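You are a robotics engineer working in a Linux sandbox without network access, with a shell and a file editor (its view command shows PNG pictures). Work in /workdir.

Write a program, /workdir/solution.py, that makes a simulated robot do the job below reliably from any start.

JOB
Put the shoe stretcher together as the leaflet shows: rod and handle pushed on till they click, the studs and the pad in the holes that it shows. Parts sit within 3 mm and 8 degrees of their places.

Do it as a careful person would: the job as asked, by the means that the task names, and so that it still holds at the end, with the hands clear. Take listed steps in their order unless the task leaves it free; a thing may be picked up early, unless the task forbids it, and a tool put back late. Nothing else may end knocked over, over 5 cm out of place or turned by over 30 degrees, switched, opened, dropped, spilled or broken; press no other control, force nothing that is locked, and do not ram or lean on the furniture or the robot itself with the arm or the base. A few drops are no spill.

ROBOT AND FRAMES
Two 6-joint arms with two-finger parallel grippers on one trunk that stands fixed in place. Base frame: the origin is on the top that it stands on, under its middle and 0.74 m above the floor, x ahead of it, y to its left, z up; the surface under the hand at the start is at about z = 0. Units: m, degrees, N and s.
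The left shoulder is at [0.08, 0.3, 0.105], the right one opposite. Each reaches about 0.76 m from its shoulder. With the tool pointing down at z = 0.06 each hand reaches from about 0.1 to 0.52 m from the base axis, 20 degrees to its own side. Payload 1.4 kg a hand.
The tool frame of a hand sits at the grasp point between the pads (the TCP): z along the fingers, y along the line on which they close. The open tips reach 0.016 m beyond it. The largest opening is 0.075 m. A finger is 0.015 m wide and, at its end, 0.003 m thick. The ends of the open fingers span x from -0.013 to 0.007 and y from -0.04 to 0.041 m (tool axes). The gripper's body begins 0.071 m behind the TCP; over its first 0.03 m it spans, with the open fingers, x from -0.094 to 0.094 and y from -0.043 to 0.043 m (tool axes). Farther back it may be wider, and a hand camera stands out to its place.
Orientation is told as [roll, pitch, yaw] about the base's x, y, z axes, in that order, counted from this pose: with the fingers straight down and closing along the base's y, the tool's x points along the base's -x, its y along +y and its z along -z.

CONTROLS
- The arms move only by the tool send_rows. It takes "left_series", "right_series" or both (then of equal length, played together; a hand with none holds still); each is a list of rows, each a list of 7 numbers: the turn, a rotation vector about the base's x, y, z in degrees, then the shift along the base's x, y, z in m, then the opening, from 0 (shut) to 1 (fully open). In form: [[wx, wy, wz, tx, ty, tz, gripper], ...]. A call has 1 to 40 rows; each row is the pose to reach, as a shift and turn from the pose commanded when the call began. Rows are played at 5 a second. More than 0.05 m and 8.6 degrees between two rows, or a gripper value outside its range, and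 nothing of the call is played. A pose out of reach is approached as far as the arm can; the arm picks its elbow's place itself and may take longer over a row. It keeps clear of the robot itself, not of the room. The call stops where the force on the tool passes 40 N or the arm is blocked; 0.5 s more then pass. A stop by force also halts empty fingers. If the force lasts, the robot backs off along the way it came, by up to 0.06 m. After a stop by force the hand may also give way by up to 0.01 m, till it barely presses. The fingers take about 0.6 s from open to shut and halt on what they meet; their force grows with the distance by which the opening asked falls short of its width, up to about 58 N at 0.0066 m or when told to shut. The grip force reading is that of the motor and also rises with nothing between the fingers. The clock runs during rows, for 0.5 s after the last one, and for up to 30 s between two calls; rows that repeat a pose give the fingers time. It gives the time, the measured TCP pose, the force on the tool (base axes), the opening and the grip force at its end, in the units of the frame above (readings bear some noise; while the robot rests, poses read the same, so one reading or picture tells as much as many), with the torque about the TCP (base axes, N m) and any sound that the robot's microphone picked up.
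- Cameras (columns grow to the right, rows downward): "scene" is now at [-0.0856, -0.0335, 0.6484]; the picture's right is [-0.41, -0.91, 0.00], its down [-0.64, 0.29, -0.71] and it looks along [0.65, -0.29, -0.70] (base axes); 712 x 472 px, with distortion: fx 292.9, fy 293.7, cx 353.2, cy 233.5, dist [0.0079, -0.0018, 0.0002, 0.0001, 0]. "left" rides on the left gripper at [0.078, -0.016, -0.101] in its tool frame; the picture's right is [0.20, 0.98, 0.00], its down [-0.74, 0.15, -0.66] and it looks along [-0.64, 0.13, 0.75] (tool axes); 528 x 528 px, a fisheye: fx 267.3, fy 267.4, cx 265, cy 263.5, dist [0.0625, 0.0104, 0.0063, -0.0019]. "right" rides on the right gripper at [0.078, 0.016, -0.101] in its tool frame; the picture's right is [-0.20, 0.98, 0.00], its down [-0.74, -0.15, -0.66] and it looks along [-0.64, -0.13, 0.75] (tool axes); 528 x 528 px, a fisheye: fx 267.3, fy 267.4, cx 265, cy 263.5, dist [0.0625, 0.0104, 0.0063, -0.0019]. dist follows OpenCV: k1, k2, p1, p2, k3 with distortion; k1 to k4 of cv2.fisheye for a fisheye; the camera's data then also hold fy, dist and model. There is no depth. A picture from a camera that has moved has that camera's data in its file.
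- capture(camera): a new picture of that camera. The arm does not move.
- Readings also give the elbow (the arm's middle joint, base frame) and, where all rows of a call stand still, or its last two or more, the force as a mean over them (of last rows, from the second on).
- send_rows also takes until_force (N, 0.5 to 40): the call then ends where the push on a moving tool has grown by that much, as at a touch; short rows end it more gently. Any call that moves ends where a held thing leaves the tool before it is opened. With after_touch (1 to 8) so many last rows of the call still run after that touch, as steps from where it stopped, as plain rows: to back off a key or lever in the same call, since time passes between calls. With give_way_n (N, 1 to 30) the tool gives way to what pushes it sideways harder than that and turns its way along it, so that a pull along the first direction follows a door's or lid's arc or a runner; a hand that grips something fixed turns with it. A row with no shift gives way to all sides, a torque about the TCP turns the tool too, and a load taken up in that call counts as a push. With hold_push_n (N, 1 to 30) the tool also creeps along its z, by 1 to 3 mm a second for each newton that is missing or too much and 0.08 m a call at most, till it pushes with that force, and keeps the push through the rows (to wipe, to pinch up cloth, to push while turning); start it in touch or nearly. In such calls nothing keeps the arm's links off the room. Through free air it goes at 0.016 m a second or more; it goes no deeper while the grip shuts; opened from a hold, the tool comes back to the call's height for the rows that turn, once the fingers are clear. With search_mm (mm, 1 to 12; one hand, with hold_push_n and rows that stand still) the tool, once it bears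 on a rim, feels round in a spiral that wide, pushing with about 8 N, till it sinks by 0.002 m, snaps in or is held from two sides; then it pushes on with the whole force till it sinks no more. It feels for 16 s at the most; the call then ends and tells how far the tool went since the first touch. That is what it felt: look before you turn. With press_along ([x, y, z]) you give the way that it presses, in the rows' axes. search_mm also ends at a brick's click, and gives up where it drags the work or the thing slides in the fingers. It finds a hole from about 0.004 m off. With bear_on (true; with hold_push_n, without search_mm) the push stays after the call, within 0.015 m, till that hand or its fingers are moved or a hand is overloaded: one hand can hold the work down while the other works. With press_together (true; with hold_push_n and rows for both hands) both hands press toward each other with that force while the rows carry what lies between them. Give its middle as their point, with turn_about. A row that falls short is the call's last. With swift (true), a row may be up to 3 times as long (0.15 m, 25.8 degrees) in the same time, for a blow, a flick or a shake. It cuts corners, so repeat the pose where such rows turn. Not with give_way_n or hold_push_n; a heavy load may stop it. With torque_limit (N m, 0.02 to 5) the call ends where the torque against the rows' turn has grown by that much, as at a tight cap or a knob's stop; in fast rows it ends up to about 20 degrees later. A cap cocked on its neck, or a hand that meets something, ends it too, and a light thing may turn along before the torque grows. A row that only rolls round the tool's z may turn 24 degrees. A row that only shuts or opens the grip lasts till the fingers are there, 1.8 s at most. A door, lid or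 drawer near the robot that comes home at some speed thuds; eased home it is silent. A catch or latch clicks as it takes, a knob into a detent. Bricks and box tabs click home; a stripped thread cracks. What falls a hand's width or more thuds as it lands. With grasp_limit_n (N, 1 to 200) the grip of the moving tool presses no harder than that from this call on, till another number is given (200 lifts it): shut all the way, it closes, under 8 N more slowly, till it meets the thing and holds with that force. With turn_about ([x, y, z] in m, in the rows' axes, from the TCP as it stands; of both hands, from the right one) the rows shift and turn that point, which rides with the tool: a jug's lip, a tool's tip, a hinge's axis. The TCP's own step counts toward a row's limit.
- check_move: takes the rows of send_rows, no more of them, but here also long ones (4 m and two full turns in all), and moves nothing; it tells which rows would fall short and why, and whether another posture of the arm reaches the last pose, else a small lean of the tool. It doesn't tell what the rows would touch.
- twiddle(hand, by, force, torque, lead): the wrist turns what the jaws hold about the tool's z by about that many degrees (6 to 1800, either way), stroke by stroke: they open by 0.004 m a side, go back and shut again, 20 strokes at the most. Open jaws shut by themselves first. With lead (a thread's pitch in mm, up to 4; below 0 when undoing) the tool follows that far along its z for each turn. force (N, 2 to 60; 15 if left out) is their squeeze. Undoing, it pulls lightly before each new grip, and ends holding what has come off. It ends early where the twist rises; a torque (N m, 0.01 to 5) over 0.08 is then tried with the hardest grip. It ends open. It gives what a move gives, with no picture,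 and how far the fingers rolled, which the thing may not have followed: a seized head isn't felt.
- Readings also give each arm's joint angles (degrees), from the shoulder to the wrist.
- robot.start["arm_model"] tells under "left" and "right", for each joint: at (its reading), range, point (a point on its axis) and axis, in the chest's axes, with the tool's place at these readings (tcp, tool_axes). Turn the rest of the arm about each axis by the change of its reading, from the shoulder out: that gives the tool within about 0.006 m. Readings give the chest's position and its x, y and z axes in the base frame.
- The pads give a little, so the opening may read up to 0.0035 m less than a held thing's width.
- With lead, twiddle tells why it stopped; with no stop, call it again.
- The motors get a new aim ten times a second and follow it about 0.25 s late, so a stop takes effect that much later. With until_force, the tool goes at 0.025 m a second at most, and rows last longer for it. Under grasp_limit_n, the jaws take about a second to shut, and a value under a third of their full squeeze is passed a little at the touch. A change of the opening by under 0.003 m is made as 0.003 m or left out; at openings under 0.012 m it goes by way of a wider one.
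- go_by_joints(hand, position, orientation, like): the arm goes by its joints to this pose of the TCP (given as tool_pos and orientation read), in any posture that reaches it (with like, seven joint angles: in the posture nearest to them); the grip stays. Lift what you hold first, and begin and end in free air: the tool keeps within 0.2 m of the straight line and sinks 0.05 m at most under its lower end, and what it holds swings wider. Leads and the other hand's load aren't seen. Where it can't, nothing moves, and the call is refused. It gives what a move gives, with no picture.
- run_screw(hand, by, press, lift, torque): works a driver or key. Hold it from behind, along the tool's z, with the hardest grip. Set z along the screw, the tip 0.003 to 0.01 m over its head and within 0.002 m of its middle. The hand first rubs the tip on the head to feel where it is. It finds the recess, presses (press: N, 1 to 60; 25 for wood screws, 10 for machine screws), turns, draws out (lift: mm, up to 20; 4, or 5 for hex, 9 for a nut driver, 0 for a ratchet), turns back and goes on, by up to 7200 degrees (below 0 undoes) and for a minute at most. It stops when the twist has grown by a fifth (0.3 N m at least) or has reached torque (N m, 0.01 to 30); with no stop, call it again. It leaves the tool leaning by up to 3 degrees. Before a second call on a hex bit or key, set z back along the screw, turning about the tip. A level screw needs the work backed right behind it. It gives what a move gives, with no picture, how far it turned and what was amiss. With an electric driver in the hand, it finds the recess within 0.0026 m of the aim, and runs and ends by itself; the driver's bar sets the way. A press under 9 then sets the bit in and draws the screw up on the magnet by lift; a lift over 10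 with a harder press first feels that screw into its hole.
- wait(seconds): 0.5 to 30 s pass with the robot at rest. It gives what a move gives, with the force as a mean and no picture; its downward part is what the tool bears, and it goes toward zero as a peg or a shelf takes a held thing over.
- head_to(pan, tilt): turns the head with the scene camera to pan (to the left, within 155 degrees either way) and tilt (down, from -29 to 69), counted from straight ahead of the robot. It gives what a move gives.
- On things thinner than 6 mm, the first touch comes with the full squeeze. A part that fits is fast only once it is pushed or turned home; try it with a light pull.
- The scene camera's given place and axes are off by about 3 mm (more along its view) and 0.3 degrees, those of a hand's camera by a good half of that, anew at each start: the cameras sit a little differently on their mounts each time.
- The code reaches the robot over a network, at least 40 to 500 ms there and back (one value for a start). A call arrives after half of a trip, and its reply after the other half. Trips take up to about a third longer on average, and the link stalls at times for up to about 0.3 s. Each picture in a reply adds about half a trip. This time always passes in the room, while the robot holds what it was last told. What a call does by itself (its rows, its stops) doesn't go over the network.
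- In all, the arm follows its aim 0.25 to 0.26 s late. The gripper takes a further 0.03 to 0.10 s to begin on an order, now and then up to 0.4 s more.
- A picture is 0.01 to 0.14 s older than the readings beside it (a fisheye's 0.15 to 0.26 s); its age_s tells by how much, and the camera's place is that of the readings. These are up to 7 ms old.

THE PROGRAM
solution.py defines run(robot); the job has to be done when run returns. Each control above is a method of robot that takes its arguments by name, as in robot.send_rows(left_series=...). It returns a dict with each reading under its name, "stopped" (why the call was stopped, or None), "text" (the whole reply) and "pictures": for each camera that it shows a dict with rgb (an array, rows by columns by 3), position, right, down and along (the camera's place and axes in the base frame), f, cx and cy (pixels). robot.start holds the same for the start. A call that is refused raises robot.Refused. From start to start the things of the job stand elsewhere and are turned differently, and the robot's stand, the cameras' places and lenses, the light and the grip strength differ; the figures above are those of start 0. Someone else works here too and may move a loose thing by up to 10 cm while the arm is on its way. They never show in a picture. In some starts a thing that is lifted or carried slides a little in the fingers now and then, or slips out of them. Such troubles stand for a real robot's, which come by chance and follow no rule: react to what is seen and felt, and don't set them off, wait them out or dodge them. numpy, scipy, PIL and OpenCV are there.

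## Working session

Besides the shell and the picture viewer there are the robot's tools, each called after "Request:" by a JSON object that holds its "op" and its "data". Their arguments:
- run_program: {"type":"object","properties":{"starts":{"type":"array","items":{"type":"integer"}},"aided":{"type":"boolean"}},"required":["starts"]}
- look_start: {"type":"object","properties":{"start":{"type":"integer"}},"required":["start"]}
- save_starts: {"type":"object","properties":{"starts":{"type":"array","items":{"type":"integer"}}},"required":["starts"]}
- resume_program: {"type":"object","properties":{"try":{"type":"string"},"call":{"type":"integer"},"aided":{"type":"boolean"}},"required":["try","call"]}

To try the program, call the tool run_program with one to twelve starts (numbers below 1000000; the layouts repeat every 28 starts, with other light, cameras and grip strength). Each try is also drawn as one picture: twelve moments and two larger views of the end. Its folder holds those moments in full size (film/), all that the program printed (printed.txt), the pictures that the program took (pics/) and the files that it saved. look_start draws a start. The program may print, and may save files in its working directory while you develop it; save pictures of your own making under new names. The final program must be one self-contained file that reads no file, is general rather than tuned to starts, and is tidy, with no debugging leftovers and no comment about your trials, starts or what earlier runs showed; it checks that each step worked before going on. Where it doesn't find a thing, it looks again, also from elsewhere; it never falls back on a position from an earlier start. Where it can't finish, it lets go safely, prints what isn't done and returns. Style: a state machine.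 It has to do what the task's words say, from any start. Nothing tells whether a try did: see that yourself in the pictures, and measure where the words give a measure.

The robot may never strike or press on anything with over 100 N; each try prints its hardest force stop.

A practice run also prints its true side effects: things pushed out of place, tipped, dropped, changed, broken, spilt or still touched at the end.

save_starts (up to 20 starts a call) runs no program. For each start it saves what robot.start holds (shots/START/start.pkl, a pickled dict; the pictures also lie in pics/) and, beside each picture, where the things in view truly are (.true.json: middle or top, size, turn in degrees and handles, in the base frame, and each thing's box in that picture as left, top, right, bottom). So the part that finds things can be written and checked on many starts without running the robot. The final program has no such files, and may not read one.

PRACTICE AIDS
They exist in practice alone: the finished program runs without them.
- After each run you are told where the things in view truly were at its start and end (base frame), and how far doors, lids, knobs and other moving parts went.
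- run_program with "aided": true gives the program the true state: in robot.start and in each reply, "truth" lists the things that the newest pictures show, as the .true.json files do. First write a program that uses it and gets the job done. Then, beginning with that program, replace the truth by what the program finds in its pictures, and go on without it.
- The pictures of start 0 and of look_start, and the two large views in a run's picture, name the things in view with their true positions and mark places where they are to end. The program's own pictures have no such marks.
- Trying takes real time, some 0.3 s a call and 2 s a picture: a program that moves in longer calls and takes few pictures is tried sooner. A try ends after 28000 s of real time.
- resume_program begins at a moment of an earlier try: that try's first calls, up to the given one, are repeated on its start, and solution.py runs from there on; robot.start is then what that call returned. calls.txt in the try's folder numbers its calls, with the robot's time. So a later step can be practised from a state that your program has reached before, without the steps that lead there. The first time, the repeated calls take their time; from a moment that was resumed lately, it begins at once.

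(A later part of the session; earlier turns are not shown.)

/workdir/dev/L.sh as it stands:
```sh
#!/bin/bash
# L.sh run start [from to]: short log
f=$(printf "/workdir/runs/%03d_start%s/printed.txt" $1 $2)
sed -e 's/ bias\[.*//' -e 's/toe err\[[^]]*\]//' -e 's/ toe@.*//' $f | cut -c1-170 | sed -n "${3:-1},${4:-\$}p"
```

View /workdir/runs/041_start64006/film.png

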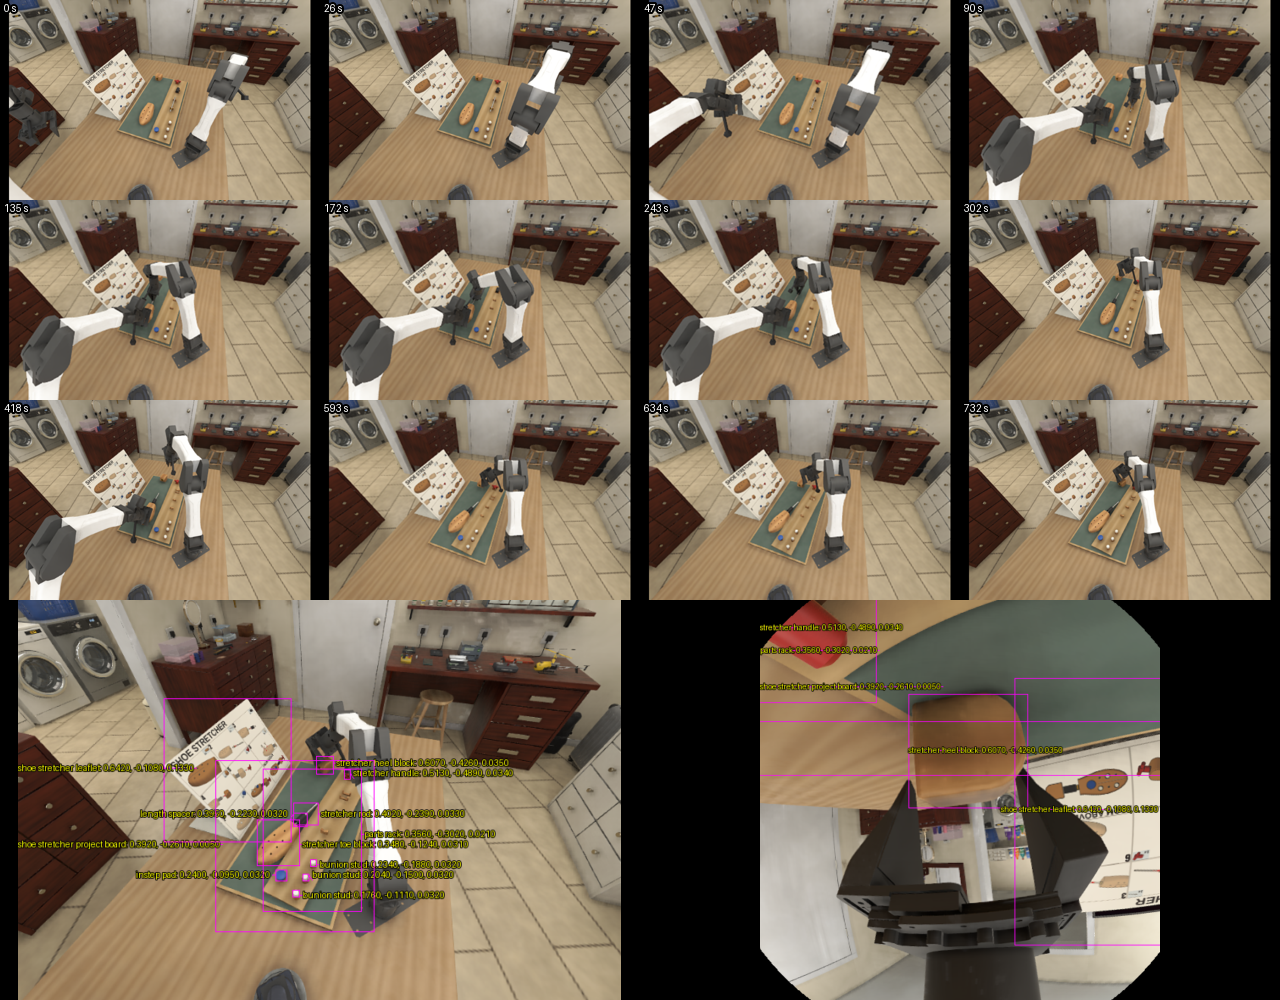

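```bash
cd /workdir && dev/L.sh 41 64006 42 140 | cut -c1-210
```

```text
SEAT rod [call 53, 158 s, clock 121]
  look 24 [55] r rod 0.95/39 | rod err[4.1 1.6 -2.6]  off[1.6 -0.3 -0.9] tilt[-0. 0.3]
   exert r 6deg [-6.8 -1.4 -0.4] F [ 5.2  0.5 -1. ] l 4deg [0.5 0.1 0.3] F [-3.1  1.   9. ]
   exert r 8deg [-0.5  0.1  0.1] F [ 6.4  0.5 -1.6] l 4deg [-0.   0.6 -0.2] F [-1.8  0.5 12.1]
   exert r 10deg [-0.8  0.2  0.3] F [8.4 0.1 0.2] l 4deg [-0.1 -0.1 -0.2] F [-2.4  0.2 11.4]
   exert r 12deg [-1.4 -0.2  0.4] F [10.3  1.1 -0.3] l 5deg [-0.3  0.  -0.2] F [-4.7 -0.5 12.3]
   exert r 14deg [-1.   0.1  0. ] F [13.4  0.6 -0.5] l 5deg [ 0.1  0.1 -0.4] F [-7.4  1.7 14.5]
   exert r 16deg [-0.6 -0.4  0. ] F [13.  -0.3 -1.8] l 6deg [-0.1  0.2 -0.1] F [-5.2  0.2 16. ]
   exert r 18deg [-1.   0.1 -0. ] F [14.3 -1.7 -1. ] l 6deg [-0.1  0.1 -0.3] F [-6.1  0.3 18.1]
   exert r 19deg [-0.6 -0.1 -0.1] F [17.1  0.1 -0.1] l 7deg [-0.4  0.  -0.1] F [-8.1  0.4 19.1]
   [64] send_rows !! heard: snap
   exert r 21deg [-2.5 -0.7 -0.9] F [18.4  1.1 -0.2] l 7deg [-0.5 -0.2 -0.2] F [-6.6 -0.9 18.9]
   [65] send_rows !! left hand out of reach, approached as far as the arm can: row 2 (row 2: the arm would meet the other arm; short by 0.007 m and 1.0 degrees)
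  TROUBLE the arms are in each other's way
RECOVER rod [call 65, 197 s, clock 136]
   followed toe [-0.  -0.  -1.2 -9.6 -1.3  0. ]
  look 25 [66] r rod 0.95/41 | rod err[-1.2 2. -2.2]  off[0.1 -0.4 0.7] tilt[0.5 -1.5]
LET_GO rod [call 66, 199 s, clock 136]
   [67] send_rows !! stopped in row 1 (left hand): the force on the tool passed its limit at 40 N (the readings are from after the stop); the commanded pose is now the me
  TROUBLE stopped in row 1 (left hand): the force on the tool passed its limit at 40 N (the readings are from after the stop); the commanded pose is now the measured one
RECOVER rod [call 67, 202 s, clock 138]
CHOOSE rod [call 68, 205 s, clock 140]
PLAN rod [call 68, 205 s, clock 140]
   plan cost 4.0
      right c 1.7 g 0.0 [80.  0.  0.] tilt 33 q [  5  12 115  25  15  49] at [-103.    38.6] yaw -1
      right c 1.7 g 0.0 [80.  0.  0.] tilt 33 q [  5  12 115  25  15  49] at [-103.    38.6] yaw -1
MAKE_ROOM rod [call 68, 207 s, clock 140]
TAKE rod [call 68, 207 s, clock 140]
  look 26 [71] r rod 1.00/67 | rod err[1. 1.7 -0.3]  off[-0. -0.2 -0.1] tilt[-0.2 -0.2]
  look 27 [73] r rod 1.00/71 | rod err[1.4 1.6 -0.3]  off[-0. -0.2 -0.1] tilt[-0.1 -0.2]
  look 28 [75] r rod 1.00/25 | rod err[1.8 2.8 -0.4]  off[-0. -0.2 -0.1] tilt[-0.1 -0.2]
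  look 29 [77] r rod 0.91/55 | rod err[1.8 2.7 -0.3]  off[-0.1 -0.2 -0.1] tilt[-0.2 -0.2]
  look 30 [79] r rod 0.89/54 | rod err[1.8 2.6 -0.2]  off[-0.1 -0.2 -0.1] tilt[-0.2 -0.1]
  look 31 [81] r rod 0.85/54 | rod err[1.9 2.6 -0.2]  off[-0.1 -0.2 -0.1] tilt[-0.2 -0.1]
  look 32 [83] r rod 0.87/54 | rod err[2. 2.5 -0.2]  off[-0.1 -0.1 -0.1] tilt[-0.3 -0.1]
   closed 6.8 for 8.0
SEAT rod [call 84, 286 s, clock 172]
   exert l 7deg [-1.4 -0.6 -1.9] F [ 0.7 -0.5 10.4]
   exert l 0deg [1.7 0.2 3.2] F [-3.9  1.3 -0.2]
  look 33 [87] r toe 0.73/101 | rod err[3.3 2.1 -0.4]  off[-0.3 -0.2 -0.2] tilt[-0.2 -0.2]
LET_GO rod [call 87, 296 s, clock 176]
CHECK rod [call 89, 300 s, clock 180]
  look 34 [90] r rod 1.00/50 | rod err[4. 1.7 -0. ]  off[-0. -0.1 -0. ] tilt[-0. -0.]
CHOOSE rod [call 90, 302 s, clock 180]
PLAN spacer [call 90, 302 s, clock 180]
   plan cost 1.4
      right c 0.8 g 0.0 [19.8  0.   0. ] tilt 10 q [-25  45  60  67   4  19] at [115.8 -98.9] yaw -0
      right c 0.6 g 0.0 [19.8  0.   0. ] tilt 10 q [ 4 27 89 59  9 50] at [-68.8  35.4] yaw -3
MAKE_ROOM spacer [call 90, 302 s, clock 180]
TAKE spacer [call 90, 302 s, clock 180]
  look 35 [93] r spacer 0.95/37 | spacer err[5.3 1.1 -0.3]  miss[-4. -6.8 -55.9]
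  look 36 [95] r spacer 0.95/42 | spacer err[5.3 1.2 -0.3]  miss[-1.7 -5.1 -28.7]
  look 37 [97] r spacer 0.93/42 | spacer err[5.2 1.2 -0.3]  miss[0.4 1.6 -17.3]
  look 38 [99] r spacer 0.79/47 | spacer err[5.2 1.1 -0.3]  miss[0.1 1.1 -0.1]
  look 39 [102] r spacer 0.96/57 | spacer err[4.4 1.7 0.2] 
   closed 22.9 for 23.6
MAKE_ROOM spacer [call 102, 355 s, clock 202]
LINE_UP spacer [call 102, 355 s, clock 202]
  look 40 [104] r spacer 0.98/54 | spacer err[5.3 2.1 -0.9]  off[129.7 4.2 22.1] tilt[0.3 0.1]
   exert l 7deg [-1.8  0.7 -3.1] F [-0.4  0.8 11.5]
  look 41 [107] r spacer 0.98/52 | spacer err[6. 1.3 -0.3]  off[126.9 2.6 3.7] tilt[0.3 -0.1]
  look 42 [109] r spacer 0.93/29 | spacer err[5. 1.5 -0.2]  off[121.7 -0. -4.1] tilt[-0.4 -0.3]
  look 43 [111] r spacer 0.96/28 | spacer err[6.3 1.3 -0.6]  off[123.3 0.6 -0.6] tilt[-0.2 0.2]
ENGAGE spacer [call 111, 397 s, clock 218]
  look 44 [113] r spacer 0.97/30 | spacer err[5.6 1. -0.8]  off[105. 0.2 -0.9] tilt[0.1 0.3]
SEAT spacer [call 113, 410 s, clock 223]
  look 45 [115] r spacer 0.93/30 | spacer err[4.3 1.6 -0.4]  off[69.3 0. -0.3] tilt[-0.1 -0.1]
  look 46 [117] r toe 0.69/61 spacer 0.97/39 | spacer err[4. 1.6 -0.2]  off[60.1 0.5 1.4] tilt[-0.4 4.1]
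LINE_UP spacer [call 117, 443 s, clock 235]
  look 47 [120] r spacer 0.97/31 | spacer err[5. 1.8 -0.8]  off[128.7 0.9 -0.7] tilt[-0.2 -0.3]
  look 48 [122] r spacer 0.94/35 | spacer err[5.6 2.3 -0.3]  off[122.4 -0. -0.3] tilt[-0. -0.]
ENGAGE spacer [call 122, 484 s, clock 251]
  look 49 [124] r spacer 0.97/32 | spacer err[5.3 2.1 -0.9]  off[105.8 0.3 -0.8] tilt[-0.4 -0.2]
SEAT spacer [call 124, 499 s, clock 256]
   followed toe [ 0.  -0.   0.7 30.4 -2.   0. ]
  look 50 [126] r spacer 0.97/30 | spacer err[5.1 1.9 -0.2]  off[41.4 0.1 -0.2] tilt[-0.6 -0.1]
  look 51 [128] r spacer 0.97/33 | spacer err[4.8 1.6 -0.4]  off[35.8 0.1 -0.4] tilt[0.3 -0.3]
  look 52 [130] r spacer 1.00/17 | spacer err[5.8 2.4 -0.4]  off[1.9 0.1 -0.4] tilt[-0.5 -0.2]
   exert r 6deg [-17.5   0.4  -1.2] F [ 2.8  1.4 -0.1] l 4deg [0.6 0.2 0.3] F [-3.6  0.6  9.9]
   exert l 0deg [ 0.8 -1.2  2.1] F [-0.6 -0.   0.5] r 0deg [10.4 -0.8  0.1] F [-0.1  1.  -0. ]
   followed toe [  0.   -0.   -0.3 -10.    0.5   0. ]
  look 53 [133] r spacer 0.95/21 | spacer err[6.9 1.3 -1.4]  off[6.9 -0.4 -1.9] tilt[0.2 -1.6]
LET_GO spacer [call 133, 557 s, clock 276]
CHECK spacer [call 135, 566 s, clock 280]
  look 54 [136] r spacer 0.80/55 | spacer err[4.8 2. 1. ]  off[6.2 -0.1 -0. ] tilt[-0. -0.]
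CHOOSE spacer [call 136, 567 s, clock 280]
PLAN heel [call 136, 567 s, clock 280]
   plan cost 11.3
      right c 1.9 g 4.2 [24.  0. 12.] tilt 55 q [-18  58  49  24 -28 -25] at [282.3  91.8] yaw 173
      right c 1.0 g 4.2 [24.  0. 12.] tilt 55 q [ 2 37 83 33 50 52] at [130.    2.7] yaw 90
      right c 0.6 g 0.2 [30.  0.  2.] tilt 30 q [-15  47  57  60 -25 -58] at [130.    2.7] yaw 90
      right c 0.3 g 0.2 [30.  0.  2.] tilt 30 q [ 5 23 96 42 24 46] at [-16.2  29.2] yaw -2
MAKE_ROOM heel [call 136, 568 s, clock 280]
TAKE heel [call 140, 582 s, clock 294]
  look 55 [143] r heel 0.57/75 | heel err[5.1 2.4 -0.5]  miss[-7.4 2. -70.2]
  TROUBLE the heel is not where it was
   closed 75.0 for 52.0
RECOVER heel [call 143, 589 s, clock 301]
CHOOSE heel [call 143, 589 s, clock 301]
```

```bash
cd /workdir && dev/L.sh 41 64006 140 225 | cut -c1-200
```

```text
CHOOSE heel [call 143, 589 s, clock 301]
FIND heel [call 143, 589 s, clock 301]
  look 56 [144] s board 0.65/149 heel 1.00/14 | heel err[5.4 2.2 -0.5] 
  look 57 [146] r heel 0.98/64 | heel err[5.3 2.3 -0.5] 
CHOOSE heel [call 146, 594 s, clock 304]
PLAN heel [call 146, 594 s, clock 304]
   plan cost 11.3
      right c 2.0 g 4.2 [24.  0. 12.] tilt 55 q [-18  58  48  24 -27 -25] at [282.1  91.7] yaw 173
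      right c 1.0 g 4.2 [24.  0. 12.] tilt 55 q [ 2 37 83 33 50 52] at [130.    2.7] yaw 90
      right c 0.6 g 0.2 [30.  0.  2.] tilt 30 q [-15  47  57  60 -24 -58] at [130.    2.7] yaw 90
      right c 0.3 g 0.2 [30.  0.  2.] tilt 30 q [ 5 23 96 43 24 46] at [-17.1  29.1] yaw -2
MAKE_ROOM heel [call 146, 594 s, clock 304]
TAKE heel [call 146, 594 s, clock 304]
  look 58 [149] r heel 0.77/74 | heel err[5.4 2.3 -0.5]  miss[-8.6 2.1 -69.4]
  look 59 [151] r heel 0.74/124 | heel err[5.3 2.3 -0.4]  miss[-3.3 -1.2 -41.1]
   followed heel [ 0.1  0.  -1.5  1.   0.7 -0. ]
  look 60 [153] r heel 0.75/138 | heel err[6.3 3.7 -0.3]  miss[2. 1.2 -18.6]
   followed heel [ 0.  -0.   2.9 -1.5 -0.2 -0. ]
  look 61 [155] r heel 0.75/100 | heel err[4.4 1.7 -0.3]  miss[-0.8 -0.1 1.7]
  look 62 [157] r heel 0.69/93 | heel err[4.6 2. -0.3]  miss[-1. 1.1 -1.3]
  look 63 [160] r heel 0.73/102 | heel err[4.9 2.6 -0.1] 
   closed 59.8 for 52.0
PLAN heel [call 160, 624 s, clock 330]
   plan cost 5.0
      right c 0.0 g 0.0 [24.  0. 12.] tilt 55 q [-18  59  40  34 -29 -27] at [279.3  90.4] yaw 171
      right c 1.2 g 0.0 [24.  0. 12.] tilt 55 q [ 3 47 64 58 54 71] at [122.9   3.7] yaw 75
      right c 0.3 g 0.2 [30.  0.  2.] tilt 30 q [-14  43  66  50 -19 -41] at [122.9   3.7] yaw 75
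      right c 0.3 g 0.2 [30.  0.  2.] tilt 30 q [ 4 23 96 43 24 46] at [-17.2  29.1] yaw -2
MAKE_ROOM heel [call 160, 624 s, clock 330]
PUT_DOWN heel [call 160, 624 s, clock 330]
  look 64 [163] r heel 0.73/103 | heel err[7. 0.3 -0. ] 
  look 65 [165] r rack 0.69/31 heel 0.77/104 | heel err[7.2 0.6 0.1] 
  look 66 [169] r heel 0.62/77 | heel err[6.4 -0.5 0.6]  miss[5. -3.2 -58.5]
CHOOSE heel [call 169, 658 s, clock 351]
PLAN heel [call 169, 658 s, clock 351]
   plan cost 0.8
      right c 0.3 g 0.2 [30.  0.  2.] tilt 31 q [-14  42  68  48 -20 -41] at [122.7   6.3] yaw 75
      right c 0.3 g 0.2 [30.  0.  2.] tilt 30 q [ 5 23 96 43 25 47] at [-17.3  28.8] yaw -3
MAKE_ROOM heel [call 169, 658 s, clock 351]
  look 67 [174] l heel 0.64/39 | heel err[5.3 0.2 0.8]  miss[247.4 75.6 -363.7]
  look 68 [176] l heel 0.60/25 handle 0.54/13 | heel err[5.1 0.3 0.8]  miss[248.5 74.3 -363.1]
  look 69 [178] l heel 0.60/20 | heel err[5.1 0.3 0.7]  miss[250. 73.9 -362.2]
  look 70 [180] l toe 0.67/125 heel 1.00/16 handle 0.56/16 | heel err[5.2 0.4 0.7]  miss[250.5 74.4 -361.8]
  look 71 [183] l toe 0.72/119 heel 0.81/16 | heel err[5.3 0.4 0.7]  miss[251. 74.6 -361.4]
TAKE heel [call 183, 692 s, clock 388]
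  look 72 [186] r heel 0.97/94 | heel err[4.9 0.7 0.7]  miss[7.3 -2.8 -59.2]
  look 73 [188] r heel 0.93/106 | heel err[4.9 0.8 0.7]  miss[4.4 -2.2 -29.1]
  look 74 [190] r heel 0.95/118 | heel err[5. 0.8 0.7]  miss[1.5 -0.4 -17.1]
  look 75 [192] r heel 0.87/131 | heel err[5.1 0.8 0.7]  miss[0.1 0.2 0.4]
  look 76 [195] r heel 0.89/118 | heel err[5.4 1. 0.8] 
   closed 51.2 for 52.0
MAKE_ROOM heel [call 195, 717 s, clock 411]
LINE_UP heel [call 195, 717 s, clock 411]
   [196] send_rows !! heard: thud | stopped in row 9 (right hand): the held thing left the tool; the commanded pose is now the measured one
  TROUBLE stopped in row 9 (right hand): the held thing left the tool; the commanded pose is now the measured one
RECOVER heel [call 196, 722 s, clock 415]
CHOOSE heel [call 198, 724 s, clock 418]
FIND heel [call 198, 724 s, clock 418]
  look 77 [199] s board 0.52/113 LOST['heel'] | heel err[-81.9 -66.3 161.3] 
  look 78 [201] r heel 0.00/89 LOST['heel'] | heel err[-82.1 -66.1 161.4] 
  search heel False err[-82.1 -66.1 161.4] 79 [201] r heel 0.00/89 LOST['heel'] | heel err[-82.1 -66.1 161.4] 
  look 80 [203] r LOST['heel'] | heel err[-82.1 -66.1 161.4] 
  search heel False err[-82.1 -66.1 161.4] 81 [203] r LOST['heel'] | heel err[-82.1 -66.1 161.4] 
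  look 82 [205] r LOST['heel'] | heel err[-82.1 -66.2 161.4] 
  search heel False err[-82.1 -66.2 161.4] 83 [205] r LOST['heel'] | heel err[-82.1 -66.2 161.4] 
  look 84 [207] r heel 0.00/25 LOST['heel'] | heel err[-82.1 -66.1 161.4] 
  search heel False err[-82.1 -66.1 161.4] 85 [207] r heel 0.00/25 LOST['heel'] | heel err[-82.1 -66.1 161.4] 
  look 86 [209] r heel 0.00/45 LOST['heel'] | heel err[-82.1 -65.9 161.4] 
  search heel False err[-82.1 -65.9 161.4] 87 [209] r heel 0.00/45 LOST['heel'] | heel err[-82.1 -65.9 161.4] 
  look 88 [211] r LOST['heel'] | heel err[-82.1 -65.9 161.3] 
  search heel False err[-82.1 -65.9 161.3] 89 [211] r LOST['heel'] | heel err[-82.1 -65.9 161.3] 
  look 90 [213] r heel 0.00/73 LOST['heel'] | heel err[-82.1 -65.8 161.3] 
  search heel True err[12.1 7.3 -3. ] 91 [213] r heel 0.00/73 | heel err[12.1 7.3 -3. ] 
CHOOSE heel [call 213, 820 s, clock 474]
PLAN heel [call 213, 820 s, clock 474]
   plan cost inf
DRAW_BOARD heel [call 213, 849 s, clock 474]
   followed heel [-0.1  0.  17.3 14.5 -3.2  0.1]
  look 92 [218] l rack 0.65/26 heel 0.65/49 handle 0.50/10 | heel err[23.8 -3. -2.9] 
  look 93 [220] l rack 0.47/15 toe 0.58/66 heel 0.59/44 rod 0.36/14 handle 0.71/17 | heel err[26.6 -3.6 -3. ] 
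  look 94 [224] r heel 0.52/56 | heel err[-0.7 2. -1.9] 
  look 95 [226] r heel 0.56/55 | heel err[-2. 2.4 -1.6] 
   tips z 0.0094 0.0083   exert l 25deg [ -1.8 -19.3   0.3] F [-0.7 22.8 -0.6] r 23deg [ 0.1 11.9  2.9] F [  6.  -22.4  -5.4]
   tips z 0.0097 0.008   exert l 25deg [-1.3  0.4  0.3] F [ 7.3 22.6  0.1] r 22deg [-1.2  0.1 -0.2] F [  5.8 -19.5  -3.1]
   tips z 0.0091 0.0076   exert l 25deg [-3.   0.2 -0.5] F [ 2.2 22.5 -1.3] r 21deg [-3.8  0.1 -0.4] F [  6. -17.  -3.]
   tips z 0.0087 0.0075   exert l 25deg [-5.   0.7 -0.4] F [ 8.7 23.3  0.8] r 22deg [-5.5  0.2 -0. ] F [  3.5 -19.2  -1.6]
```

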